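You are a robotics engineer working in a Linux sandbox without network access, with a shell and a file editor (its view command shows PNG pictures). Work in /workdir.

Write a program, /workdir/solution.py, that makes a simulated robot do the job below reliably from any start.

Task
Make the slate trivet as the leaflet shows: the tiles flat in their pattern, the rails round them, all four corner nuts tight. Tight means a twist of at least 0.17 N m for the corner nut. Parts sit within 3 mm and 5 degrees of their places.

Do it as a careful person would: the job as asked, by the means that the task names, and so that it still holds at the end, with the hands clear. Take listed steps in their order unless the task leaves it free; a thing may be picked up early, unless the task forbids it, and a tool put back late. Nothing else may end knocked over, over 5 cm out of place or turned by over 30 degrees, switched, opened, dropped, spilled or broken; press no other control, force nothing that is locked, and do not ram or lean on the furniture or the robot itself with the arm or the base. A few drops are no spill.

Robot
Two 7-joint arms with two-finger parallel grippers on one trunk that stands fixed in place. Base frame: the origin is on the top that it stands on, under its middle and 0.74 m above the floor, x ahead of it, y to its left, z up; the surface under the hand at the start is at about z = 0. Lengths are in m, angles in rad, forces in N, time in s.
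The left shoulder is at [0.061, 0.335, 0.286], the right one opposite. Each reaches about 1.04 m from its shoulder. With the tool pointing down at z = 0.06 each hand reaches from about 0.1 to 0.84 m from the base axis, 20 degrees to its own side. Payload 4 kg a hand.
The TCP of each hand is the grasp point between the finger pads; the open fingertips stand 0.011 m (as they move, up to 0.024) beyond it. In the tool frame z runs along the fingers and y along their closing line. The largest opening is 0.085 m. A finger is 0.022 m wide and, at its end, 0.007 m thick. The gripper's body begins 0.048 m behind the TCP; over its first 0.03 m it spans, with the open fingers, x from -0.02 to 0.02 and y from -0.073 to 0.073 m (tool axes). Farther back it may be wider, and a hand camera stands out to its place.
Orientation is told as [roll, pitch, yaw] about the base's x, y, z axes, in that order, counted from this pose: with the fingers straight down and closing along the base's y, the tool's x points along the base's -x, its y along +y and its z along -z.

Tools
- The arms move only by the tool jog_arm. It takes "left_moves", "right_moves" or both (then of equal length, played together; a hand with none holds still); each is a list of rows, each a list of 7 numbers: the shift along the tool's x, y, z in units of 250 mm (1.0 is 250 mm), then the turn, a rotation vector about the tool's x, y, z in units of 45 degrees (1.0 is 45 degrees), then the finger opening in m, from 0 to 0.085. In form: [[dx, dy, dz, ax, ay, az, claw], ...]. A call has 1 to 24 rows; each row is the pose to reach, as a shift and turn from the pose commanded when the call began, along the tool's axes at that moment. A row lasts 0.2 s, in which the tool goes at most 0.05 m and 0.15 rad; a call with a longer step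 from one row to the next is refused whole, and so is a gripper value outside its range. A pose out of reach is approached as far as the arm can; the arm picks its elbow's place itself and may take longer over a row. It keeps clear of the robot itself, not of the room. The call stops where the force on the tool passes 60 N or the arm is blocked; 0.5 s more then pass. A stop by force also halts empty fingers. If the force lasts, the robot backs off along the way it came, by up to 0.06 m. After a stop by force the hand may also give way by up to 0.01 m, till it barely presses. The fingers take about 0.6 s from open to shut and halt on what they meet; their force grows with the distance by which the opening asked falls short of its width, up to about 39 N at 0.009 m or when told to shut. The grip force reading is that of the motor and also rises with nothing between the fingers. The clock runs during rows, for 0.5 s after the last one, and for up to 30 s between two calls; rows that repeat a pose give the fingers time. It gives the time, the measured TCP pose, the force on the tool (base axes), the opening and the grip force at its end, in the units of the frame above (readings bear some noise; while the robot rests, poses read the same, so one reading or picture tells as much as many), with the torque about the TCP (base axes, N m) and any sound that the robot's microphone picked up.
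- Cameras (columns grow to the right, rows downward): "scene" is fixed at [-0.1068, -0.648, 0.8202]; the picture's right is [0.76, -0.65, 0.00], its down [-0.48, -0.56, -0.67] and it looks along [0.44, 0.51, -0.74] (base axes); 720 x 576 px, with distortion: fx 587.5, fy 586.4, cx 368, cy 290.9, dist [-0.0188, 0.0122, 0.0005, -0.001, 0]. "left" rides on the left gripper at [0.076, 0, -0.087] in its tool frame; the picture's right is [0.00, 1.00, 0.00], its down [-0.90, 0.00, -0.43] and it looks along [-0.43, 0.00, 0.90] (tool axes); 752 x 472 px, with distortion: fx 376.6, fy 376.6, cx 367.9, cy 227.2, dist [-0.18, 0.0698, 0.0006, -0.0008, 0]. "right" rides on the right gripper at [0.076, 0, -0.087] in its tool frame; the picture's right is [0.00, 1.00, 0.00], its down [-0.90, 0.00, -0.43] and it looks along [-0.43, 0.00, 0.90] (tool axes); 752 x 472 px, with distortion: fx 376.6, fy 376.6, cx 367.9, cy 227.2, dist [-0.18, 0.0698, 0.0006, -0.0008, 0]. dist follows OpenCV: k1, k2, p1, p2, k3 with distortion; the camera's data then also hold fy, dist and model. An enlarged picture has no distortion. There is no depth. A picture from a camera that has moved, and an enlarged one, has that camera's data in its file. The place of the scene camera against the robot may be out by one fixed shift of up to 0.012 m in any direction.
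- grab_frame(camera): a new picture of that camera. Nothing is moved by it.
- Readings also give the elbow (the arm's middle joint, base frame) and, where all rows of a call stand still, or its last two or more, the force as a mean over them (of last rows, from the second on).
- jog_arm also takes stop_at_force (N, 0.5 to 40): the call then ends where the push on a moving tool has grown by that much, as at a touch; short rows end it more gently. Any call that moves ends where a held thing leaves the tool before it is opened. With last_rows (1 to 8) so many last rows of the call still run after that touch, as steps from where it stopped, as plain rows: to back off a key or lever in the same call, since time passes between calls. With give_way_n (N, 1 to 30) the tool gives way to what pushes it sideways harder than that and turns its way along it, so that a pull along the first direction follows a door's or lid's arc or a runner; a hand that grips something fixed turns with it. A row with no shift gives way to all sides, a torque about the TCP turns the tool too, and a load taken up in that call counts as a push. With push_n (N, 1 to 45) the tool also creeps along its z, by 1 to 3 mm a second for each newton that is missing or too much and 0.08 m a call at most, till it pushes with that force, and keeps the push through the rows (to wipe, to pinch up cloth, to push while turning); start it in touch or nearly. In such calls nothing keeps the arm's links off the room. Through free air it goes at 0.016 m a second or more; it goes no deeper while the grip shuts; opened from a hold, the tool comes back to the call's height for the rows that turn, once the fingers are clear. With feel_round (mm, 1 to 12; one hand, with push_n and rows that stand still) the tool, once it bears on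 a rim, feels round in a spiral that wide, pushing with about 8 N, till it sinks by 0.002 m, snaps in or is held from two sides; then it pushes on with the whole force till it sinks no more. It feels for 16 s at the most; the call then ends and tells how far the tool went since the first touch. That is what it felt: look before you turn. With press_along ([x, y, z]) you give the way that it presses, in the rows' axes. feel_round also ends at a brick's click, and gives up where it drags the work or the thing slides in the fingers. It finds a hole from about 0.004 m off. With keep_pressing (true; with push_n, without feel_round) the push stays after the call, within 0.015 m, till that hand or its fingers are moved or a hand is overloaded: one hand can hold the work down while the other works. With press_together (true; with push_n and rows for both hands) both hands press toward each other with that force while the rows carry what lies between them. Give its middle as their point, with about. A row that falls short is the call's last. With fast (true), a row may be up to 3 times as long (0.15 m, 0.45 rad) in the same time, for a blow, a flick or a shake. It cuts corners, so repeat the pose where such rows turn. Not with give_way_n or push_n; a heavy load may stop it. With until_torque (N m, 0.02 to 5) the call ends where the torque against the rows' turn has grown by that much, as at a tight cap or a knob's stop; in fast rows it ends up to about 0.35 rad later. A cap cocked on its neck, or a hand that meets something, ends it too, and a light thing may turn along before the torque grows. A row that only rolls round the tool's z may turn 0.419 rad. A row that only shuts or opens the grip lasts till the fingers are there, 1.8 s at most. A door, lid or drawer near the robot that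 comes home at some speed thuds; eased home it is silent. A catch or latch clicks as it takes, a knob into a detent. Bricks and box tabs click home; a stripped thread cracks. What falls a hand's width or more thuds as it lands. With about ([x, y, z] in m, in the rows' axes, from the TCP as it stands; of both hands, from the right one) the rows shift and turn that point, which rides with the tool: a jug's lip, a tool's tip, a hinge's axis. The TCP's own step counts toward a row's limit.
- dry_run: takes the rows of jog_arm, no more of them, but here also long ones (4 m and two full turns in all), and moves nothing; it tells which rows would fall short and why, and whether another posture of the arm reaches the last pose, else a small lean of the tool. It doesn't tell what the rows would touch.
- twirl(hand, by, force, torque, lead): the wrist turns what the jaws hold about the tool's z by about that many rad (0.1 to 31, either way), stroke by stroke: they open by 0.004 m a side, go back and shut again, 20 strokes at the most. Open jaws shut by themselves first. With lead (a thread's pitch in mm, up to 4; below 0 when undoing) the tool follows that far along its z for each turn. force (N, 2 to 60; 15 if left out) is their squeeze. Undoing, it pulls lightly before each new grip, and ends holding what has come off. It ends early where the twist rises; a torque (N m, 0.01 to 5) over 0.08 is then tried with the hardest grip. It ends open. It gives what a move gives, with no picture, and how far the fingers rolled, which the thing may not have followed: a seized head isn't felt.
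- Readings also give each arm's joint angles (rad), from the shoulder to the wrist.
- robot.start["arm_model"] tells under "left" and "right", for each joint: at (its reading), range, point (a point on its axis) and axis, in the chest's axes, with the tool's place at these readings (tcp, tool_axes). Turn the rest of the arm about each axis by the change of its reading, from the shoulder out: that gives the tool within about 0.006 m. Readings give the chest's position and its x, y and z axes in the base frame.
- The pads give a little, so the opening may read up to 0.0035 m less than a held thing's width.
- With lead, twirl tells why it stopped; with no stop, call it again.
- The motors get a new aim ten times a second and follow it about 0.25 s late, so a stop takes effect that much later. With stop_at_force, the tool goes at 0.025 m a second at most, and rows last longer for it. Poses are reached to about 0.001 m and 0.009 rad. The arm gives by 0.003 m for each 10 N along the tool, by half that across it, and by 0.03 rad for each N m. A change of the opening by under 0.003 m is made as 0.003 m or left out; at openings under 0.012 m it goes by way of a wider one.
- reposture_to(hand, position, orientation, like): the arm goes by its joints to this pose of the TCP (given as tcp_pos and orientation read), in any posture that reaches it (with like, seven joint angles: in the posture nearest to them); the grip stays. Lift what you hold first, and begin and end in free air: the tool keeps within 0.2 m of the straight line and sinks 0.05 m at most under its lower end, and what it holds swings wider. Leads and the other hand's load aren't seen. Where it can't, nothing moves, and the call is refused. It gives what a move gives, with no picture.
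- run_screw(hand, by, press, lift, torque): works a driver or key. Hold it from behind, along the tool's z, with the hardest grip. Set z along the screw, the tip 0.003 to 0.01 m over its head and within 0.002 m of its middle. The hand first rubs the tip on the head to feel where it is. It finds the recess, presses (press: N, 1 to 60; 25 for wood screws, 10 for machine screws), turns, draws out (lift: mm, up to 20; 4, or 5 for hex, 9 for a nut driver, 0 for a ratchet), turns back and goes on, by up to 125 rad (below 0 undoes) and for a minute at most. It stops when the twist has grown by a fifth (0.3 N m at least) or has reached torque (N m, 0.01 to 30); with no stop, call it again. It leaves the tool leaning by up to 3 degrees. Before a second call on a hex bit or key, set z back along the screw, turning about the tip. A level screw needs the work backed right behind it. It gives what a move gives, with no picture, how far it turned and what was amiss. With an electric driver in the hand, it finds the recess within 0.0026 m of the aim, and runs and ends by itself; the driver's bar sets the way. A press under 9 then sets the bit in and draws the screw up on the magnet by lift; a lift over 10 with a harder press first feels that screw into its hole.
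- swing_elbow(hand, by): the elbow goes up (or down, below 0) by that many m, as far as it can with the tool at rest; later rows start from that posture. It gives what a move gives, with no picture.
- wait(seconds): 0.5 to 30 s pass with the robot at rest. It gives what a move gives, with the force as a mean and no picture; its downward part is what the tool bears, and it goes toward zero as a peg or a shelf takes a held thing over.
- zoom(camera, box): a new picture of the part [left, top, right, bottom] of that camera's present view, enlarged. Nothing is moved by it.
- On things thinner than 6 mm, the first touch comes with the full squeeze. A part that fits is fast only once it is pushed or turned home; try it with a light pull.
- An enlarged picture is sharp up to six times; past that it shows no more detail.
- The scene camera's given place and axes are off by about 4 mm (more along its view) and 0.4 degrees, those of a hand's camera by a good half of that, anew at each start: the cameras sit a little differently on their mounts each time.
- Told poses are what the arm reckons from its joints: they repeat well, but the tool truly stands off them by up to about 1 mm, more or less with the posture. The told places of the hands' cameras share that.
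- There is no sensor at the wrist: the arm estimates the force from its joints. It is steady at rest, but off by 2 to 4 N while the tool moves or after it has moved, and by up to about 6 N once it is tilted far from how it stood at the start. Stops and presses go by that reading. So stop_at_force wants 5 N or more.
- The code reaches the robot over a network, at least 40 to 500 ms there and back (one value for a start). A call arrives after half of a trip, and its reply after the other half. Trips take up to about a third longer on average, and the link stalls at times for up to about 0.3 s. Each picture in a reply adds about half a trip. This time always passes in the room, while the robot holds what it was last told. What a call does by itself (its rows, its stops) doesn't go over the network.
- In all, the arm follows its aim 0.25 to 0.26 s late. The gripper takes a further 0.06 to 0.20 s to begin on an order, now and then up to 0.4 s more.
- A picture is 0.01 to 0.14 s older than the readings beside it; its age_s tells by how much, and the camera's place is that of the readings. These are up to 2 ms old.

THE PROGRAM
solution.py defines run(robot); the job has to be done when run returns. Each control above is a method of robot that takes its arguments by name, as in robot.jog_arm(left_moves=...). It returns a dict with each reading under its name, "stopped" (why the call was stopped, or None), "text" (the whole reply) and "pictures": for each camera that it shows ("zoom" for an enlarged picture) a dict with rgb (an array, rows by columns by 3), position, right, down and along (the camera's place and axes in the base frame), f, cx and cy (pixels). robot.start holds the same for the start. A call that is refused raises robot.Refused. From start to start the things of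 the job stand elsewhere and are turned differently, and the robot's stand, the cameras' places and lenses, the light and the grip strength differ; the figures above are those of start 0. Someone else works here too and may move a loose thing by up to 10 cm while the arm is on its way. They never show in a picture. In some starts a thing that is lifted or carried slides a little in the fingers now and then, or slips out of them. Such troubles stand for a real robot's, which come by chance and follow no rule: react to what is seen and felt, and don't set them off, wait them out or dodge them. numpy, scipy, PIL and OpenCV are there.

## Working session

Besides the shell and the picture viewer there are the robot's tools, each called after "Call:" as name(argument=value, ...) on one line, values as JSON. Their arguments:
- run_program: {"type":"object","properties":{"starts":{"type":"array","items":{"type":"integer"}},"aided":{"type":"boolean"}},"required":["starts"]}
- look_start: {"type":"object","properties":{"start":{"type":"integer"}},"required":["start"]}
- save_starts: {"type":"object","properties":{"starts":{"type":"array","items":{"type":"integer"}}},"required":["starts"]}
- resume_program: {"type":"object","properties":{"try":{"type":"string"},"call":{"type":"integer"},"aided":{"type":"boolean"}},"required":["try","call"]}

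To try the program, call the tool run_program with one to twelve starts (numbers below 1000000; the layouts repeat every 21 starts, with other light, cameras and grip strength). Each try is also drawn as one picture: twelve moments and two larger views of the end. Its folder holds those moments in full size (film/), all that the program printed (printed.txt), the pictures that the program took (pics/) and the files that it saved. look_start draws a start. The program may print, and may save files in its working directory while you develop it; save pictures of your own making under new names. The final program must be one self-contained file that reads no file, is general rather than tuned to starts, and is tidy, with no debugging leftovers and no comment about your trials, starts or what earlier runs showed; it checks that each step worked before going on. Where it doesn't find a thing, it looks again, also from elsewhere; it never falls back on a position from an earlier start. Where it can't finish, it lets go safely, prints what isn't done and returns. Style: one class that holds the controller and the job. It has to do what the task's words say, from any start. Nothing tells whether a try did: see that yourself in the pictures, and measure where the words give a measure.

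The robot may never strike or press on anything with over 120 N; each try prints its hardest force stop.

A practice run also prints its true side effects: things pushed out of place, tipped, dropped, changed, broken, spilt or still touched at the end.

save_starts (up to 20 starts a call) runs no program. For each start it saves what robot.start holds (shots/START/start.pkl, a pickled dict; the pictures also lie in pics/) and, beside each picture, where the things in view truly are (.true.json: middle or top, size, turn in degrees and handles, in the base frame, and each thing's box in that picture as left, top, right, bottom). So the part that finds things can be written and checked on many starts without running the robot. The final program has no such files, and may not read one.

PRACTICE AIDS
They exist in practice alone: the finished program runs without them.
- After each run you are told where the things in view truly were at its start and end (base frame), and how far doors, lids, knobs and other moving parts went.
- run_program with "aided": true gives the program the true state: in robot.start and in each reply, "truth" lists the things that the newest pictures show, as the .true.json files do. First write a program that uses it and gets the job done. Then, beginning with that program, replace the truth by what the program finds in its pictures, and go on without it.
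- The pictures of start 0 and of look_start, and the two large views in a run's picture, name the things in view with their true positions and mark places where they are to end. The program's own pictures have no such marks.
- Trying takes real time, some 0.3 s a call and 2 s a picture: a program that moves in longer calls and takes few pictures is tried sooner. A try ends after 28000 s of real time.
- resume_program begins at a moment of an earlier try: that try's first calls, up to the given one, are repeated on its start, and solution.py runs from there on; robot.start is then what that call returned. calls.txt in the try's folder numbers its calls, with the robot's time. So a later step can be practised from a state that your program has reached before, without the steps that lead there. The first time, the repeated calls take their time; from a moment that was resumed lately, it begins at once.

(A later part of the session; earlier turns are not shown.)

```bash
cd /workdir && sed -n 470,900p src/e_job.py
```

```text
            if len(names) == 1 and len(self.known(names[0])) < self.wanted(names[0]):
                self.find_stray(view, names[0], middle, height)
            odds[self.shows(self.masked(view))] *= 0.4

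    # ------------------------------------------------------------ getting to know the place

    def find_room(self):
        """Find the board, the leaflet and the wall."""
        pictures = self.robot.start["pictures"]
        views = [self.view_of(pictures[arm.hand], arm) for arm in self.arms] + [self.view_of(pictures["scene"])]
        for attempt in range(4):
            for view in views:
                block_balls(view, self.stand)
            self.board = find_board(views)
            self.leaflet = None if self.board is None else find_leaflet(views, self.board)
            if self.leaflet is not None:
                break
            if attempt == 3:
                raise RuntimeError("the board and its leaflet can't be found")
            for arm in self.arms:
                self.move(arm, raised(self.tool(arm), 0.02) @ pose(yaw=0.7 * np.sign(self.station(arm)[ROLL])))
                views.append(self.look(arm))
        for view in views:
            block_out(view, placed(LEAFLET, self.leaflet).corners, 4)
        self.wall = find_wall(views, self.leaflet)
        if self.wall is None:
            self.wall = self.leaflet @ pose(y=STAND_DEPTH)
        self.furniture = furniture(self.leaflet, self.wall, self.shoulders)
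        self.table_points += list(carry(self.board, BOARD.body.corners)[:, :2])

    def calibrate(self, arm):
        """Find how a hand's camera truly sits, from the lines on the board seen from several sides."""
        tools = np.array([[pose(*self.board[:2, 3], z, yaw) @ pose(x=0.15 * z) @ TOOL_DOWN for z in (0.1, 0.17)]
                          for yaw in np.arange(0, TURN, TURN / 24)])
        costs, rolls = self.effort(arm, tools, WIDE_OPEN).max(1), stations_of(arm, tools[:, 0])[:, ROLL]
        order = [k for k in np.argsort(-rolls * np.sign(self.station(arm)[ROLL])) if costs[k] < costs.min() + 3]
        if not order:
            raise RuntimeError(f"the {arm.hand} hand can't get over the board")
        seen = []
        for count, k in enumerate(np.linspace(0, len(order) - 1, 4).round().astype(int)):
            self.travel(arm, tools[order[k], 1 - count % 2], WIDE_OPEN)
            view = self.look(arm)
            result = fit(view, BOARD, levelled(self.board, BOARD_HEIGHT), (0.005, 0.005, 0.003, 0.01, 0.01, 0.02))
            self.board_in_doubt = result.share < 0.5
            if self.board_in_doubt:
                raise RuntimeError("the board isn't where it was")
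            result.good &= result.edges[:, 13] == LINE
            seen.append((view, result))
        spread, start = np.r_[np.repeat([0.003, 0.004], 3), 0.01, 0.01, 0.05], levelled(self.board, BOARD_HEIGHT)

        def misfit(change):
            for view, _ in seen:
                view.frame = camera_and_tool(arm, view.told)[0] @ screw(change[:6])
            board = start @ pose(change[6], change[7], 0, change[8])
            return np.concatenate([misses(view, result, board) for view, result in seen] + [change / spread])

        solution = least_squares(misfit, np.zeros(9), x_scale=spread, loss="soft_l1")
        if np.percentile(np.abs(misfit(solution.x)), 90) > 1.0:
            raise RuntimeError(f"the views of the {arm.hand} camera disagree")
        arm.mount, self.board = screw(solution.x[:6]), start @ pose(*solution.x[6:8], 0, solution.x[8])
        for view, _ in seen:
            self.notice(view, self.board[:2, 3], 0.3)
        return [view for view, _ in seen]

    def overlook(self, height):
        """Take a hand to where its camera sees all of the board."""
        arm = next((arm for arm in self.arms if arm.load), None)
        tools = np.array([pose(*self.board[:2, 3], height, heading(self.board) + yaw) @ pose(x=0.02) @ TOOL_DOWN
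                          for yaw in np.add.outer((-np.pi / 2, np.pi / 2), np.linspace(-3, 3, 7) * height).ravel()])
        arm, index = self.easiest([arm] if arm else self.arms, tools[None], WIDE_OPEN, 3)
        self.travel(arm, tools[index], None if arm.load else WIDE_OPEN)
        return arm

    def find_board_again(self):
        """Look for the board round where it was, from well above."""
        arm = self.overlook(0.24)
        view = self.look(arm)
        plan = chart(view, BOARD_HEIGHT, self.board[:2, 3], 0.32, 0.004)
        evidence = np.where(plan.seen, 1 - likeness("table", plan.tones), 0.5)
        guesses = [raised(guess, BOARD_HEIGHT) for guess in best_places(plan, evidence, BOARD, np.pi, 0.014, 0.25)[:3]]
        guesses = [nearest_turn("long rail", guess, self.board) for guess in guesses] + [levelled(self.board, BOARD_HEIGHT)]
        self.locate_board(view, self.load_solids(arm), guesses)

    # ------------------------------------------------------------ planning

    def easiest(self, arms, tools, opening, whim=0.0):
        """The arm, and the index along the stack's second axis, for which all tool poses along its first are easiest.

        After setbacks the choice is less strict, so that what has failed isn't just repeated.
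        """
        whim += min(15, 2 * self.setbacks)
        costs = np.array([self.effort(arm, tools, opening).max(0) + self.approach_cost(arm, tools[0]) for arm in arms])
        if not np.isfinite(costs.min()):
            raise RuntimeError("no hand can get there")
        k, index = np.unravel_index((costs + whim * self.dice.random(costs.shape)).argmin(), costs.shape)
        return arms[k], index

    def handling(self, arm, name, frames, ways):
        """The effort of holding a part at each of these poses in each way and turn, and the tool's poses."""
        tools = np.array(frames)[:, None, None] @ ways
        return self.effort(arm, np.stack([tools, drawn_back(tools, LOOK_HEIGHT)]), KINDS[name].width + 0.016).max(0), tools

    def finger_room(self, part, grip):
        """How far each finger can stand off a part on the way down to it; 0 if they don't fit."""
        others, tool, width = self.clutter(part) + [TABLE], part.frame @ grip, KINDS[part.name].width
        return next((room for room in (0.008, 0.005, 0.003) if gaps(
            finger_solids(tool, width + 2 * room) + finger_solids(tool, width), others)[0] > 0.0018), 0)

    def landing(self, seat, grip):
        """Where, in board axes, to set a part down for a seat; None if there is no room.

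        A tile lands where the fingers have room, and from where it can be slid to its seat.
        """
        if not seat.name.endswith("tile"):
            return seat.frame
        others = [placed(solid, inverse(self.board)) for solid in self.clutter()]
        tile = body(seat.name, raised(seat.frame, 0.002))
        solids, best = [tile] + finger_solids(seat.frame @ grip, KINDS[seat.name].width + 0.007), np.zeros(3)
        for reach, step in ((0.052, 0.002), (0.002, 0.0002)):
            shifts = best + level_grid(reach, step)
            shifts = shifts[outside(prism(BOARD.outline, -1, 1), seat.frame[:3, 3] + shifts) < -0.018]
            room = gaps(solids, others, shifts)
            shifts, room = shifts[room > -0.0008], room[room > -0.0008]
            free = free_ways(tile, others, shifts) if len(shifts) else []
            if not np.any(free):
                return None
            choice = np.argmax(np.minimum(room, 0.0025) - 0.015 * np.linalg.norm(shifts, axis=1) - ~free)
            best = shifts[choice]
        return pose(*best) @ seat.frame if room[choice] > 0.0003 else None

    def free_places(self, name, turns=8, off_board=0.0):
        """Poses in which a part can be put on the table, at least this far from the board."""
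        points = self.dice.uniform((0.1, -0.7, 0), (0.8, 0.7, 0), (500, 3))
        points = points[(Delaunay(self.table_points).find_simplex(points[:, :2]) >= 0)
                        & (outside(placed(BOARD.body, self.board), points) > off_board)]
        others, frames = self.clutter() + self.furniture[:2], []
        for yaw in self.dice.uniform(0, TURN, turns):
            free = points[gaps([body(name, pose(yaw=yaw))], others, points) > 0.03]
            frames += [pose(*point, yaw) for point in self.dice.permutation(free)[:10]]
        frames = [frame for frame in frames if self.clearance(load_balls(name, inverse(frame))) > 0.03]
        if not frames:
            raise RuntimeError("there is no free place on the table")
        return np.array(frames)

    def turning_sites(self, arm):
        """Places on the table where a hand can lean far enough both ways to turn a nut over, the easiest first."""
        sites = self.free_places("nut", 40, 0.15)
        tools = sites @ np.array([[pose(z=0.025) @ tilted(TURNING_TILT - turn)] for turn in np.linspace(0, np.pi / 2, 4)])
        costs = self.effort(arm, tools, NUT_WIDTH + 0.01).max(0) + self.approach_cost(arm, tools[2])
        return list(sites[np.argsort(costs)[:np.isfinite(costs).sum()]])

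    def targets(self, arm, name, seats):
        """Where an arm would take a part: to these seats, or, if it is a nut that has fallen over, to a site for turning it."""
        return [self.board @ seat.frame for seat in seats] if name in PART_NAMES else self.turning_sites(arm)[:1]

    def spots(self, name, seats):
        """Free places on the table, each with the effort of taking a part on from there."""
        frames, ways = self.free_places(name), ways_to_hold(name, KINDS[name].tilt)
        onward = np.full(len(frames), np.inf)
        for arm in self.arms:
            if targets := self.targets(arm, name, seats):
                taking = self.handling(arm, name, frames, ways)[0].min(2)
                giving = self.handling(arm, name, targets, ways)[0].min((0, 2))
                onward = np.minimum(onward, (taking + giving).min(1))
        return frames, onward

    def plan_pick(self, parts, seats, by_way_of_table=False):
        """The arm, part and grip with which a part gets most easily to a seat, or to a free place; None if none does."""
        name, options = parts[0].name, []
        ways = ways_to_hold(name, max(TILTS) if by_way_of_table else KINDS[name].tilt)
        if any(askew(part.frame) or (name.endswith("rail") and self.on_board(part)) for part in parts):
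            ways = raised(ways, 0.003)
        spots, onward = self.spots(name, seats) if by_way_of_table else ([], [0])
        for arm in self.arms:
            targets = spots if by_way_of_table else self.targets(arm, name, seats)
            taking, starts = self.handling(arm, name, [part.frame for part in parts], ways)
            if len(targets) and np.isfinite(taking).any():
                giving, ends = self.handling(arm, name, targets, ways)
                between = way_length(stations_of(arm, starts)[:, None, :, :, None], stations_of(arm, ends)[:, :, None])
                costs = ((taking + self.approach_cost(arm, starts))[:, None, :, :, None] + between
                         + (giving + np.reshape(onward, (-1, 1, 1)))[:, :, None])
                options += [(costs[index], arm, index) for index in zip(*np.nonzero(np.isfinite(costs)))]
        rooms, landings, plans = {}, {}, []
        for cost, arm, (part, target, way, first, second) in sorted(options, key=lambda option: option[0]):
            if plans and cost > min(plan.cost for plan in plans):
                break
            if (part, way, first) not in rooms:
                rooms[part, way, first] = self.finger_room(parts[part], ways[way, first])
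            if rooms[part, way, first] and (target, way, second) not in landings:
                landings[target, way, second] = by_way_of_table or self.landing(seats[target], ways[way, second]) is not None
            if rooms[part, way, first] and landings[target, way, second]:
                plans.append(Item(cost=cost + 800 * (0.008 - rooms[part, way, first]), arm=arm, part=parts[part],
                                  grip=ways[way, first], relay=by_way_of_table))
        return min(plans, key=lambda plan: plan.cost, default=None)

    def better_place(self, part, seats):
        """The shift that makes a part easier to take: away from what crowds it, and into easy reach."""
        shifts, others, name = level_grid(0.12, 0.008), self.clutter(part) + self.furniture[:2], part.name
        shifts = shifts[free_ways(body(name, raised(part.frame, 0.002)), others, shifts) & (np.abs(shifts).max(1) > 0.01)]
        places = part.frame[:3, 3] + shifts
        if self.on_board(part):
            usable = outside(prism(BOARD.outline, -1, 1), carry(inverse(self.board), places)) < -0.018
        else:
            usable = Delaunay([*self.table_points, *circle(*part.frame[:2, 3], 0.03, 6)]).find_simplex(places[:, :2]) >= 0
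        if not usable.any():
            raise RuntimeError(f"the {name} is hemmed in")
        chosen = self.dice.permutation(np.flatnonzero(usable))[:80]
        shifts, places, ways = shifts[chosen], places[chosen], ways_to_hold(name, 0.5)
        crowding = np.mean([(0.008 - gaps(finger_solids(part.frame @ grip, KINDS[name].width), others, shifts)).clip(0)
                            for grip in ways_to_hold(name, 0).reshape(-1, 4, 4)], 0)
        awkward = np.min([self.handling(arm, name, [pose(*shift) @ part.frame for shift in shifts], ways)[0]
                          for arm in self.arms], (0, 2, 3))
        spots, onward = self.spots(name, seats)
        remote = cdist(places, spots[onward <= onward.min() + 5, :3, 3]).min(1)
        cost = 10 * crowding + np.where(awkward < 25, 0.004 * awkward, 0.1 + remote) + 0.1 * np.linalg.norm(shifts, axis=1)
        for shift in shifts[np.argsort(cost)[:20]]:
            with suppress(RuntimeError):
                self.plan_touch(part, shift)
                return shift
        raise RuntimeError(f"the {name} can be neither taken nor slid")

    def plan_touch(self, part, shift, touches=None):
        """The arm, its pose for dragging a part by the top, and its pose for looking at the part, both in part axes."""
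        sort, yaws = KINDS[part.name], heading(self.tool(self.active)) + np.arange(0, TURN, TURN / 24)
        points = np.array([[pose(*carry(part.frame, (x, y, sort.shape.top)), yaw)]
                           for x, y in touches or sort.touches for yaw in yaws])
        for cramped in (False, True):
            tilts = (0, 0.12, -0.12, 0.3, -0.3, 0.5, -0.5, 0.7, -0.7, 0.85, 1.0, 1.15) if cramped else (0, 0.3, -0.4, 0.6)
            tips = np.array([tilted(tilt) @ pose(FINGER_HALF * np.sign(tilt), 0, -tip_length(DRAG_OPENING)) for tilt in tilts])
            tools = (points @ tips).reshape(-1, 4, 4)
            lookouts = drawn_back(tools, LOOK_HEIGHT) if cramped else (points @ pose(0.035, 0, 0.04) @ tips).reshape(-1, 4, 4)
            options = np.array([tools, lookouts, pose(*shift / 2) @ tools, pose(*shift) @ tools, pose(*shift) @ lookouts])
            with suppress(RuntimeError):
                arm, index = self.easiest(self.arms, options, DRAG_OPENING)
                return arm, *(inverse(part.frame) @ options[:2, index])
        raise RuntimeError(f"no hand can touch the {part.name}")

    # ------------------------------------------------------------ handling parts

    def find_near(self, arm, part, guesses=()):
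        """Look at a loose part from close by, and at what lies round it; tells whether it is where it was."""
        view, before = self.look(arm), part.frame
        if self.on_board(part):
            self.locate_board(view, [body(part.name, part.frame)])
            guesses = [part.frame @ inverse(before) @ guess for guess in guesses]
        else:
            self.notice(view, before[:2, 3], 0.12)
        if not any(part is other for other in self.loose):
            return False
        if not self.spot(view, part, guesses):
            self.forget(part)
            self.lost = part
            raise RuntimeError(f"the {part.name} isn't where it was")
        return np.abs(shortfall(part.frame, before) / np.repeat([0.012, 0.15], 3)).max() < 1

    def pick(self, plan):
        arm, part, width = plan.arm, plan.part, KINDS[plan.part.name].width
        part.reaches += 1
        self.travel(arm, part.frame @ drawn_back(plan.grip, LOOK_HEIGHT), width + 0.03)
        room = self.find_near(arm, part) and self.finger_room(part, plan.grip)
        if room:
            self.grasp(arm, part, plan.grip, room, 0.022)
            arm.load.relay = plan.relay

    def grasp(self, arm, part, grip, room, hover):
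        """Come down on a part from this high, each finger standing this far off it, and take hold of it."""
        width, goal = KINDS[part.name].width, part.frame @ grip
        arm.claw = opening = min(WIDE_OPEN, width + 2 * room)
        self.clear_path(arm, self.line(arm.aim, goal))
        self.settle(arm, part.frame @ raised(grip, hover), room / 4, [(0, width / 2, 0), (0, -width / 2, 0)])
        if self.lower(arm, goal[2, 3], line=part.frame[:3, 2]) and self.tool(arm)[2, 3] > goal[2, 3] + 0.003:
            raise RuntimeError(f"the fingers met something on the way down to the {part.name}")
        grip = grip @ pose(*(inverse(goal) @ self.tool(arm))[:3, 3] * (1, 0, 1))
        self.set_claw(arm, 0)
        if not -0.004 < self.read(arm, "opening") - width < 0.0025:
            if self.read(arm, "opening") < width / 3:
                self.dismiss(part)
            self.set_claw(arm, opening)
            raise RuntimeError(f"the fingers did not close on the {part.name} as they should")
        arm.load = Item(name=part.name, grip=grip, relay=False, tries=0)
        self.table_points.append(part.frame[:2, 3])
        self.forget(part)

    def load_solids(self, arm):
        return [body(arm.load.name, self.tool(arm) @ inverse(arm.load.grip))] if arm.load else []

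    def match_load(self, arm, view, name):
        """Fit a kind of part to what a hand holds, which may have slid; the result's pose is that of the tool."""
        tool, model, spin = self.tool(arm), joined([(KINDS[name].shape, inverse(arm.load.grip))]), float(KINDS[name].period > 0)
        snug = (0.0015, 0.0006, 0.001, 0.002, 0.006, 0.005 * spin)
        results = [fit(view, model, tool, snug)]
        # A rail matches along its sides wherever it has slid to.
        if results[0].share < 0.88 or name.endswith("rail"):
            for reach, slid in [(0.006, 0), (0.012, 0)] + [(0.003, 0.006 * k) for k in range(-4, 5)]:
                rough = fit(view, model, tool @ pose(x=slid), (reach, 0.0007, 0.7 * reach, 0.004, 15 * reach, 0.01 * spin))
                results.append(fit(view, model, rough.frame, snug))
        for result in results:
            result.name, result.slid = name, np.linalg.norm((result.frame - tool)[:3, 3])
        return max(results, key=lambda result: (result.support - 0.35) * result.seen - 100 * result.slid)

    def check_load(self, arm, view):
        """Measure how a held part sits in the fingers, and whether a nut is the right way up."""
        load = arm.load
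        results = [self.match_load(arm, view, name) for name in (FLAT_LIES if load.name in FLAT_LIES else [load.name])]
        best = max(results, key=lambda result: result.support - 20 * result.slid)
        if best.share < 0.6:
            raise RuntimeError(f"it can't be seen how the {load.name} sits in the fingers")
        load.name, load.grip = best.name, load.grip @ inverse(best.frame) @ self.tool(arm)

    def let_go(self, arm, frame):
        self.loose.append(loose_part(arm.load.name, frame))
        arm.load = None
        self.set_claw(arm, self.read(arm, "opening") + 0.007)
        return self.loose[-1]

    def release(self, arm, frame, guesses=()):
        """Let go of a part, lift the hand and look where the part has come to lie."""
        part = self.let_go(arm, frame)
        self.lift(arm, LOOK_HEIGHT)
        self.find_near(arm, part, guesses)

    def deliver(self, arm, due):
        """Take a held part to a seat if it is due and that can be done, or else to a free place on the table."""
        load, seats = arm.load, self.free_seats(arm.load.name)
        load.tries += 1
        ways = like_turns(load.name)[None] @ load.grip
        due = due and load.tries <= 4
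        if due and load.name not in PART_NAMES:
            if sites := self.turning_sites(arm):
                return self.turn_upright(arm, sites[0])
        elif due and not load.relay:
            costs, tools = self.handling(arm, load.name, [self.board @ seat.frame for seat in seats], ways)
            costs = (costs + self.approach_cost(arm, tools))[:, 0]
            for index in np.argsort(costs, axis=None)[:np.isfinite(costs).sum()]:
                seat, turn = np.unravel_index(index, costs.shape)
                target = self.landing(seats[seat], ways[0, turn])
                if target is not None:
                    load.grip = ways[0, turn]
                    return self.lay(arm, seats[seat], target)
        frames, onward = self.spots(load.name, seats)
        costs, tools = self.handling(arm, load.name, frames, ways)
        costs = (costs + self.approach_cost(arm, tools))[:, 0] + np.minimum(onward, 100)[:, None]
        if not np.isfinite(costs.min()):
            raise RuntimeError(f"there is no place to put the {load.name} down")
        spot, turn = np.unravel_index(costs.argmin(), costs.shape)
        load.grip = ways[0, turn]
        self.take_to_table(arm, frames[spot])
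        return self.release(arm, frames[spot])

    def take_to_table(self, arm, frame):
        self.travel(arm, raised(frame @ arm.load.grip, LOOK_HEIGHT))
        view = self.look(arm)
        if arm.load.name == "upturned nut":
            with suppress(RuntimeError):
                self.check_load(arm, view)
        self.notice(view, frame[:2, 3], 0.15)
        if gaps([body(arm.load.name, frame)], self.clutter())[0] < 0.02:
            raise RuntimeError("the place on the table isn't free")
        self.set_down(arm, frame)

    def set_down(self, arm, frame):
        goal = frame @ arm.load.grip
        self.move(arm, raised(goal, 0.03))
        if not self.lower(arm, goal[2, 3] - 0.009, 7):
            raise RuntimeError("the table isn't felt where it should be")

    def turn_upright(self, arm, site):
        """Set a nut upright by quarter turns; for each the fingers, leaning far over, take it anew from the table."""
        arm.load.grip = pose(yaw=-heading(arm.load.grip @ TOOL_DOWN)) @ arm.load.grip
        self.take_to_table(arm, site)
        while arm.load.name != "nut":
            part = self.let_go(arm, levelled(self.tool(arm) @ inverse(arm.load.grip), 0))
            turned, before, after = quarter_turn(part.name)
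            self.lift(arm, 0.006)
            self.grasp(arm, part, before, 0.004, 0.006)
            arm.load.name, arm.load.grip = turned, after @ inverse(before) @ arm.load.grip
            self.lift(arm, 0.03)
            self.set_down(arm, part.frame)
        self.release(arm, levelled(self.tool(arm) @ inverse(arm.load.grip), 0))

    def lay(self, arm, seat, target):
        """Set a held part down on the board."""
        load, sort, tile = arm.load, KINDS[seat.name], seat.name.endswith("tile")
        if seat.name == "short rail" and seat.failures > 1:
            seat.failures = 0
            for other in self.laid_at_end(seat, "black tile", "grey tile"):
                self.reopen(other)
            raise RuntimeError("the end tiles may be in the short rail's way")
        self.travel(arm, raised(self.board @ target, TRAVEL_HEIGHT + 0.002 - BOARD_HEIGHT - target[2, 3]) @ load.grip)
        view = self.look(arm)
        self.check_load(arm, view)
        if load.name != seat.name:
            raise RuntimeError("the nut in the fingers is upside down")
        self.locate_board(view, self.load_solids(arm))
        target = self.landing(seat, load.grip)
        if target is None:
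            raise RuntimeError(f"there is no room to set the {seat.name} down")
        dither = self.dice.normal(size=3) * (0.0005, 0.0005, 0.003) * (load.tries > 1)
        goal = self.board @ target @ pose(dither[0], dither[1], 0, dither[2]) @ load.grip
        clear = (RAIL_HEIGHT if tile else STUD_HEIGHT) + 0.005 - target[2, 3]
        points = load_balls(seat.name, load.grip)[:, :3]
        self.settle(arm, raised(goal, clear), 0.0005 if sort.period else 0.00035, points if sort.period else [points.mean(0)])
        self.lower(arm, goal[2, 3] + sort.release - 0.002 * (seat.name == "nut"), 8 if sort.period else 6)
        if not tile and self.tool(arm)[2, 3] - goal[2, 3] - sort.release > 0.003:
            self.jog(arm, [[0, 0, 0, 0, 0, 0, arm.claw]] * 2, push_n=8, feel_round=2)
        short = self.tool(arm)[2, 3] - goal[2, 3] - sort.release
        if short > 0.003:
            self.move(arm, raised(goal, clear))
            seat.failures, self.inspected = seat.failures + 1, False
            raise RuntimeError(f"the {seat.name} stopped {1000 * short:.0f} mm above its place")
        self.release(arm, self.board @ target, [] if tile else [raised(self.board @ target, sort.release)])

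    def laid_at_end(self, seat, *names):
        """The laid parts of these kinds at the same end of the board as a seat."""
        return [other for other in self.laid_parts() if other.name in names and other.frame[0, 3] * seat.frame[0, 3] > 0]

    def reopen(self, seat):
        """Count a laid part as loose again."""
        self.loose.append(loose_part(seat.name, self.board @ seat.laid))
        seat.laid, seat.done = None, False
        return self.loose[-1]

    def look_closely(self, part):
        try:
            arm, _, lookout = self.plan_touch(part, np.zeros(3))
        except RuntimeError:
            self.dismiss(part)
            raise
        self.travel(arm, part.frame @ lookout, DRAG_OPENING)
        return self.find_near(arm, part)
```

```bash
cd /workdir && sed -n 900,1260p src/e_job.py
```

```text
    def shove(self, arm, path, goal):
        """Go along a level path against a light load, and make up for what the arm yields."""
        self.play(arm, path)
        for _ in range(2):
            missing = shortfall(self.tool(arm), goal)[:2]
            if np.hypot(*missing) > 0.0006:
                self.move(arm, pose(*missing) @ arm.aim)

    def feel_top(self, arm, touch, force):
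        """Come down on a part with the fingertips: how much higher its top is than that pose expects."""
        self.travel(arm, raised(touch, 0.01), DRAG_OPENING)
        return self.tool(arm)[2, 3] - touch[2, 3] if self.lower(arm, touch[2, 3] - 0.008 - force / 3000, force) else -np.inf

    def rub(self, arm, depth, shifts):
        """Press the fingertips on what they touch, move them by each of these shifts in turn, and lift them."""
        path = [pose(*shift) @ raised(arm.aim, -depth) for shift in np.repeat([np.zeros(3), *shifts], 2, 0)]
        self.play(arm, path + [raised(path[-1], depth + 0.01)])

    def press_home(self, part, seat):
        """Feel whether a rail has gone all the way down its studs; if not, press on its middle and rock it."""
        home = levelled(part.frame, BOARD_HEIGHT)
        arm, touch, lookout = self.plan_touch(loose_part(part.name, home), np.zeros(3), [(0, 0)])
        along, outward = 0.0025 * home[:3, 0], 0.002 * unit(self.board[:3, :3] @ seat.frame[:3, 3])
        height = self.feel_top(arm, home @ touch, 12)
        for depth in (0.006, 0.009, 0.012, 0.012):
            if height > 0.0015:
                self.rub(arm, depth, [along, -along, outward])
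                height = self.feel_top(arm, home @ touch, 12)
        if part.name == "long rail":
            # The short rails need the room that the play on the studs gives.
            self.rub(arm, 0.003, [outward])
        stuck = height > 0.0015
        part.frame, part.pressed = self.board @ levelled(inverse(self.board) @ part.frame, height if stuck else 0), True
        seat.failures += stuck
        self.play(arm, [raised(arm.aim, 0.02)] + self.line(raised(arm.aim, 0.02), part.frame @ lookout))
        self.find_near(arm, part)

    def drag(self, part, shift):
        """Slide a part by pressing the fingertips on its top."""
        arm, touch, lookout = self.plan_touch(part, shift)
        part.slides += 1
        height = self.feel_top(arm, part.frame @ touch, 6)
        if abs(height) > 0.004:
            self.lift(arm, 0.04)
            if height < 0:
                self.dismiss(part)
            self.find_near(arm, part)
            raise RuntimeError(f"the top of the {part.name} isn't felt where it should be")
        start = raised(arm.aim, -PRESS_DEPTH)
        path = [start] + self.line(start, pose(*shift) @ start, 0.008)
        self.clear_path(arm, path)
        self.shove(arm, path, pose(*shift) @ self.tool(arm))
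        before, part.frame = part.frame, pose(*shift) @ part.frame
        above = raised(arm.aim, 0.025)
        self.play(arm, [above] + self.line(above, part.frame @ lookout))
        self.find_near(arm, part, [pose(*share * shift) @ before for share in (0.75, 0.5, 0.25, 0)])

    def topple(self, part):
        """Push a tile that stands on its side over with the fingertips, by choice toward where it has room."""
        shifts = np.outer((0.05, -0.05), part.frame[:3, 0])
        room = gaps([body(part.name, raised(part.frame, 0.002))], self.clutter(part) + self.furniture[:2], 0.8 * shifts)
        way = np.argmax(room.clip(-0.01, 0.01) + self.dice.normal(size=2) * 0.002 * self.setbacks)
        arm, touch, _ = self.plan_touch(part, shifts[way], [((-0.036, 0.036)[way], 0)])
        self.travel(arm, raised(part.frame @ touch, 0.03), DRAG_OPENING)
        if self.lower(arm, (part.frame @ touch)[2, 3] - 0.008):
            self.lift(arm, 0.004)
        path = self.line(arm.aim, pose(*shifts[way]) @ arm.aim, 0.005)
        self.clear_path(arm, path)
        self.forget(part)
        self.lost = part
        self.play(arm, path, stop_at_force=8)
        self.lift(arm, 0.04)

    def push_home(self, part, seat):
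        """Push an end tile in by its outer side, with both fingers, so that it comes to lie square."""
        outward = self.board @ pose(yaw=np.pi * (seat.frame[0, 3] < 0))
        corners = carry(inverse(outward) @ part.frame, END.body.corners)
        x, y = np.abs(seat.frame[0, 3]), seat.frame[1, 3] * np.sign(seat.frame[0, 3])
        first = pose(corners[:, 0].max() + FINGER_HALF + 0.004, corners[:, 1].mean(), 0.004)
        last = pose(x + END_HALF_X + FINGER_HALF - 0.0003 * min(part.slides + 1, 4), y + 0.0007 * (y > 0), 0.004)
        tips = TOOL_DOWN @ pose(z=-tip_length(PUSH_OPENING))
        options = np.array([[outward @ place @ tips for place in (first @ turn, last @ turn, pose(x, y, 0.06) @ turn @ pose(0.035))]
                            for turn in (pose(), pose(yaw=np.pi))]).swapaxes(0, 1)
        arm, index = self.easiest(self.arms, options, PUSH_OPENING)
        start, goal, lookout = options[:, index]
        part.slides += 1
        self.travel(arm, raised(start, RAIL_HEIGHT + 0.002), PUSH_OPENING)
        if self.lower(arm, start[2, 3]) and self.tool(arm)[2, 3] > start[2, 3] + 0.003:
            raise RuntimeError(f"the fingers met something on the way down beside the {part.name}")
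        self.shove(arm, self.line(arm.aim, goal, 0.005), goal)
        before, part.frame = part.frame, nearest_turn(part.name, self.board @ seat.frame, part.frame)
        clear = pose(*0.004 * outward[:2, 0]) @ arm.aim
        self.play(arm, [clear, raised(clear, 0.03)] + self.line(raised(clear, 0.03), lookout))
        self.find_near(arm, part, [before])

    def misplacement(self, part, seat):
        """The shifts and turns, in board axes, that a part lacks to its seat."""
        return shortfall(nearest_turn(part.name, inverse(self.board) @ part.frame, seat.frame), seat.frame)

    def needs_squaring(self, part, seat):
        """Whether an end tile has to be pushed home, which can be done till the short rail is laid."""
        if KINDS[part.name] is not END_KIND or self.laid_at_end(seat, "short rail") or part.slides > 4:
            return False
        jut = np.abs(carry(inverse(self.board) @ part.frame, END.body.corners)[:, 0]).max() - FIELD_X
        return not part.slides or jut > 0.00015 * part.slides - 0.0006 or abs(self.misplacement(part, seat)[5]) > 0.04

    def accept(self, part, seat, within):
        """Count a part as laid if it is this near to its seat; tells whether it is."""
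        missing, local = self.misplacement(part, seat), nearest_turn(part.name, inverse(self.board) @ part.frame, seat.frame)
        if np.hypot(*missing[:2]) > within or abs(missing[5]) > 0.06 or self.needs_squaring(part, seat):
            return False
        seat.laid, seat.done = levelled(local, seat.frame[2, 3]), part.name != "nut"
        if not part.name.endswith("tile"):
            seat.laid[:2, 3] = seat.frame[:2, 3] - missing[:2].clip(-STUD_PLAY, STUD_PLAY)
        self.inspected, self.detours = False, 0
        self.forget(part)
        return True

    def bring_to_seat(self, part, seat):
        """Count a part as laid, or slide or press it toward its seat; tells whether any of that could be done."""
        missing, tile = self.misplacement(part, seat), part.name.endswith("tile")
        distance, height = np.hypot(*missing[:2]), -missing[2]
        if part.name != seat.name:
            return False
        if part.name.endswith("rail") and not part.pressed and distance < 0.004 and height < 0.01:
            self.press_home(part, seat)
            return True
        if (height > (0.004 if tile else 0.0015 + THREAD_LENGTH * (part.name == "nut")) or askew(part.frame)
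                or abs(missing[5]) > (0.1 if KINDS[part.name] is END_KIND else 0.06)):
            return False
        # A rail that has been felt to lie flat on the board so near its seat is on both its studs.
        if self.accept(part, seat, min(0.0009 + 0.0003 * part.slides, 0.0019) if tile else 0.004 if part.pressed else 0.0025):
            self.say(f"{part.name} laid, {1000 * distance:.1f} mm and {np.degrees(abs(missing[5])):.1f} degrees off")
            return True
        shift = (self.board[:3, :3] @ missing[:3]) * (1, 1, 0)
        course = body(part.name, raised(self.board @ seat.frame, 0.002))
        if not tile or part.slides > 7 or distance > 0.07:
            return False
        if distance > 0.004 and not free_ways(course, self.clutter(part), -0.85 * shift[None])[0]:
            return False
        if self.needs_squaring(part, seat) and abs(missing[1]) < 0.002 + 0.3 * abs(missing[0]):
            self.push_home(part, seat)
        else:
            self.drag(part, shift)
        return True

    def inspect(self):
        """Look at the whole assembly from above; tiles that don't seem to be on their seats have to be seen to again."""
        view = self.look(self.overlook(0.14))
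        self.locate_board(view)
        for seat in self.laid_parts():
            if seat.name.endswith("tile") and seat.rounds < 3:
                if self.laid_at_end(seat, "short rail"):
                    seat.frame = seat.place
                part = self.reopen(seat)
                part.slides = 3
                if not (self.spot(view, part) and self.accept(part, seat, 0.002)):
                    self.say(f"the {seat.name} needs a closer look")
                    seat.rounds, part.distance = seat.rounds + 1, np.inf
        self.inspected = True

    def stroke_range(self, seat):
        """The arm, and the rolls between which it can turn a nut without coming near anything."""
        options, middle = [], (self.board @ seat.frame)[:3, 3] + (0, 0, NUT_COLLAR + tip_length(NUT_WIDTH))
        for arm in self.arms:
            stations = np.tile(stations_of(arm, pose(*middle) @ TOOL_DOWN), (27, 1))
            stations[:, ROLL] = np.linspace(-2.6, 2.6, 27)
            tools = tools_at(arm, stations)
            costs = self.effort(arm, np.stack([tools, raised(tools, 0.04)]), 0.036).max(0)
            for low, high in itertools.combinations(range(27), 2):
                if 4 <= high - low <= 20:
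                    cost = costs[low:high + 1].max() + 150 / (high - low) + 5 * (arm is not self.active)
                    options.append((cost, arm, stations[high], 0.2 * (high - low)))
        cost, arm, station, span = min(options, key=lambda option: option[0])
        if not np.isfinite(cost):
            raise RuntimeError("no hand can turn this nut")
        return arm, station, span

    def nut_height(self, arm, seat):
        """Look at a nut on its stud: where the stud is, and how far the nut stands above the rail."""
        view = self.look(arm)
        self.locate_board(view, [body("nut", raised(self.board @ seat.frame, rise)) for rise in (0, THREAD_LENGTH)])
        results = [fit(view, NUT, raised(self.board @ seat.frame, rise), (0.0003, 0.0003, 0.002, 0, 0, 0))
                   for rise in (0, 0.003, 0.006, -NUT_COLLAR)]
        best = max(results, key=lambda result: result.share)
        if best.share < 0.5:
            seat.laid, self.lost = None, Item(name="nut", frame=self.board @ seat.frame)
            raise RuntimeError("the nut isn't on its stud")
        return best.frame[:3, 3], (inverse(self.board @ seat.frame) @ best.frame)[2, 3]

    def stroke(self, arm, start, span):
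        """The turns along a stroke from a station, and the balls that the arm then covers."""
        turns = np.linspace(0, span, 21)
        return turns, self.sweep(arm, [tools_at(arm, start) @ pose(yaw=turn) for turn in turns])

    def twirl(self, arm, start, span, torque):
        """Turn a nut by one stroke from a station; tells how far that could go and whether the twist rose to this torque."""
        self.play(arm, tools_at(arm, np.vstack([leg(arm, self.station(arm), start), start])))
        turns, balls = self.stroke(arm, start, span)
        by = turns[np.logical_and.accumulate(self.clearance(balls, self.balls(self.other(arm))) > -0.004)].max(initial=0)
        if by < 0.6:
            arm.mishaps.append(start)
            raise RuntimeError(f"the {arm.hand} arm has no room to turn the nut")
        stopped = self.call("twirl", hand=arm.hand, by=float(by), torque=torque, force=40, lead=1000 * THREAD_PITCH)["stopped"]
        self.reckon(arm)
        if self.read(arm, "opening") < NUT_WIDTH:
            raise RuntimeError("the fingers lost the nut")
        return by, "torque asked" in str(stopped)

    def tighten(self, seat):
        """Run a nut down its stud, then tighten it by torque."""
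        arm, start, span = self.stroke_range(seat)
        tool = tools_at(arm, start)
        self.travel(arm, raised(tool, 0.04), NUT_WIDTH + 0.011)
        self.make_way(self.other(arm), self.stroke(arm, start, span)[1].reshape(-1, 4))
        tool[:2, 3] = self.nut_height(arm, seat)[0][:2]
        self.settle(arm, raised(tool, 0.02), 0.0005, [(0, 0, 0.02)])
        if self.lower(arm, tool[2, 3]) and self.tool(arm)[2, 3] > tool[2, 3] + 0.003:
            raise RuntimeError("the fingers met something on the way down to the nut")
        start, left, felt = stations_of(arm, tool), 1.5 * THREAD_LENGTH / THREAD_PITCH * TURN, False
        while left > 0 and not felt:
            by, snug = self.twirl(arm, start, span, SNUG_TORQUE)
            left -= by
            # A weak grip slips before the firm torque is reached; the snug one then confirms that the nut stands.
            felt = snug and any(self.twirl(arm, start, 0.8, torque)[1] for torque in (FIRM_TORQUE, SNUG_TORQUE))
        self.lift(arm, 0.04)
        height = self.nut_height(arm, seat)[1]
        if not felt and height < -NUT_COLLAR / 2:
            self.reopen(seat).name, seat.rounds = "upturned nut", 0
            raise RuntimeError("the nut spins freely: it is upside down on its stud")
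        seat.rounds += 1
        seat.done = (felt or seat.rounds > 1) and height < THREAD_LENGTH / 2
        if not seat.done:
            raise RuntimeError(f"the nut isn't tight yet ({1000 * height:.1f} mm above the rail)")
        self.say("nut tight" if felt else "nut as tight as the hardest grip gets it")

    # ------------------------------------------------------------ the job

    def advance(self):
        """Do the next thing that the leaflet asks for."""
        seats = next(filter(None, ([seat for seat in step if not seat.done] for step in self.steps)), [])
        name = seats[0].name if seats else None
        if self.board_in_doubt:
            return self.find_board_again()
        for arm in self.arms:
            if arm.load:
                return self.deliver(arm, family(arm.load.name) == name)
        if self.lost:
            lost, self.lost = self.lost, None
            return self.survey([lost.name], self.odds_round(lost.frame, 0.15), 4, 0.2)
        for seat in seats:
            if seat.laid is not None:
                return self.tighten(seat)
        parts = list(filter(self.on_board, self.known(name)))
        if (name in ("short rail", None) or any(seat.failures > 1 for seat in seats)) and not parts and not self.inspected:
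            return self.inspect()
        for part in parts:
            if part.distance == np.inf:
                return self.look_closely(part)
        for part, seat in sorted(itertools.product(parts, seats), key=lambda pair: np.hypot(*self.misplacement(*pair)[:2])):
            if self.bring_to_seat(part, seat):
                return None
        if not self.known(name):
            self.odds **= 0.7
            self.survey([name], self.odds, 10)
            if not self.known(name):
                raise RuntimeError(f"no {name} can be found")
        parts = parts or self.known(name)
        parts = [part for part in parts if part.name == parts[-1].name]
        if parts[0].name in STANDING:
            return self.look_closely(parts[0]) and self.topple(parts[0])
        plan, limit = self.plan_pick(parts, seats), 45 + 10 * self.detours
        if not plan or plan.cost > limit or plan.part.reaches > 3:
            self.detours += 1
            plan = min(filter(None, [plan, self.plan_pick(parts, seats, True)]), key=lambda plan: plan.cost, default=None)
        if plan and plan.part.reaches < 4 and plan.cost < limit:
            return self.pick(plan)
        part = plan.part if plan else parts[self.dice.integers(len(parts))]
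        part.reaches, part.pressed = 0, False
        return self.look_closely(part) and self.drag(part, self.better_place(part, seats))

    def progress(self):
        """How many parts are done, and one more once all of them have been inspected."""
        done = [seat.done for seat in self.seats]
        return sum(done) + (all(done) and self.inspected)

    def take_stock(self):
        """After a mishap: lift the hands clear, and open those that hold nothing."""
        self.call("wait", seconds=0.5)
        for arm in self.arms:
            if not arm.load and self.read(arm, "grip_force") > 5:
                self.set_claw(arm, self.read(arm, "opening") + 0.008)
            rise = TRAVEL_HEIGHT - lowest(self.balls(arm))
            if rise > 0.005:
                self.lift(arm, rise)
            self.straighten(arm, 0.55 if arm.load else 0.35)

    def persist(self, action, finished=lambda: True, most_setbacks=24):
        """Repeat an action till it has got somewhere, taking stock after each mishap."""
        self.setbacks, shaken = 0, False
        for _ in range(120):
            try:
                if shaken:
                    shaken = False
                    self.take_stock()
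                action()
                if finished():
                    return
            except self.troubles as mishap:
                self.say(mishap)
                self.setbacks, shaken = self.setbacks + 1, True
                if self.setbacks > most_setbacks:
                    break
        raise RuntimeError("too much has gone wrong with this step")

    def prepare(self):
        """Calibrate the cameras, make sure of the leaflet's place and find the parts."""
        views = {}

        def next_camera():
            if self.board_in_doubt:
                self.find_board_again()
            arm = next(arm for arm in self.arms if arm.hand not in views)
            views[arm.hand] = self.calibrate(arm)

        self.persist(next_camera, lambda: len(views) == len(self.arms))
        leaflet, support = fit_together(sum(views.values(), []), PAGE, self.leaflet, (0.005, 0.002, 0.004, 0.008, 0.02, 0.01),
                                        PAGE_MOUNTING)
        self.leaflet = leaflet if support > 40 else self.leaflet
        self.furniture = furniture(self.leaflet, self.wall, self.shoulders)
        self.odds = self.odds_round(self.board, 0.55)
        self.persist(lambda: self.survey(PART_NAMES, self.odds, 8))

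    def finish(self):
        """Leave the hands empty and clear of the work."""
        self.take_stock()
        for arm in self.arms:
            if arm.load:
                self.deliver(arm, False)
            if lowest(self.balls(arm)) < 0.12:
                self.lift(arm, 0.07)

    def work(self):
        try:
            self.find_room()
            self.prepare()
            while (reached := self.progress()) <= len(self.seats):
                self.persist(self.advance, lambda: self.progress() > reached)
        except self.troubles as reason:
            self.say(f"giving up: {reason}")
        try:
            self.finish()
        except self.troubles as reason:
            self.say(f"the hands could not be cleared: {reason}")
        undone = [seat.name for seat in self.seats if not seat.done]
        self.say(f"not done: {', '.join(undone)}" if undone else "the trivet is finished")


def run(robot):
    TrivetMaker(robot).work()
```

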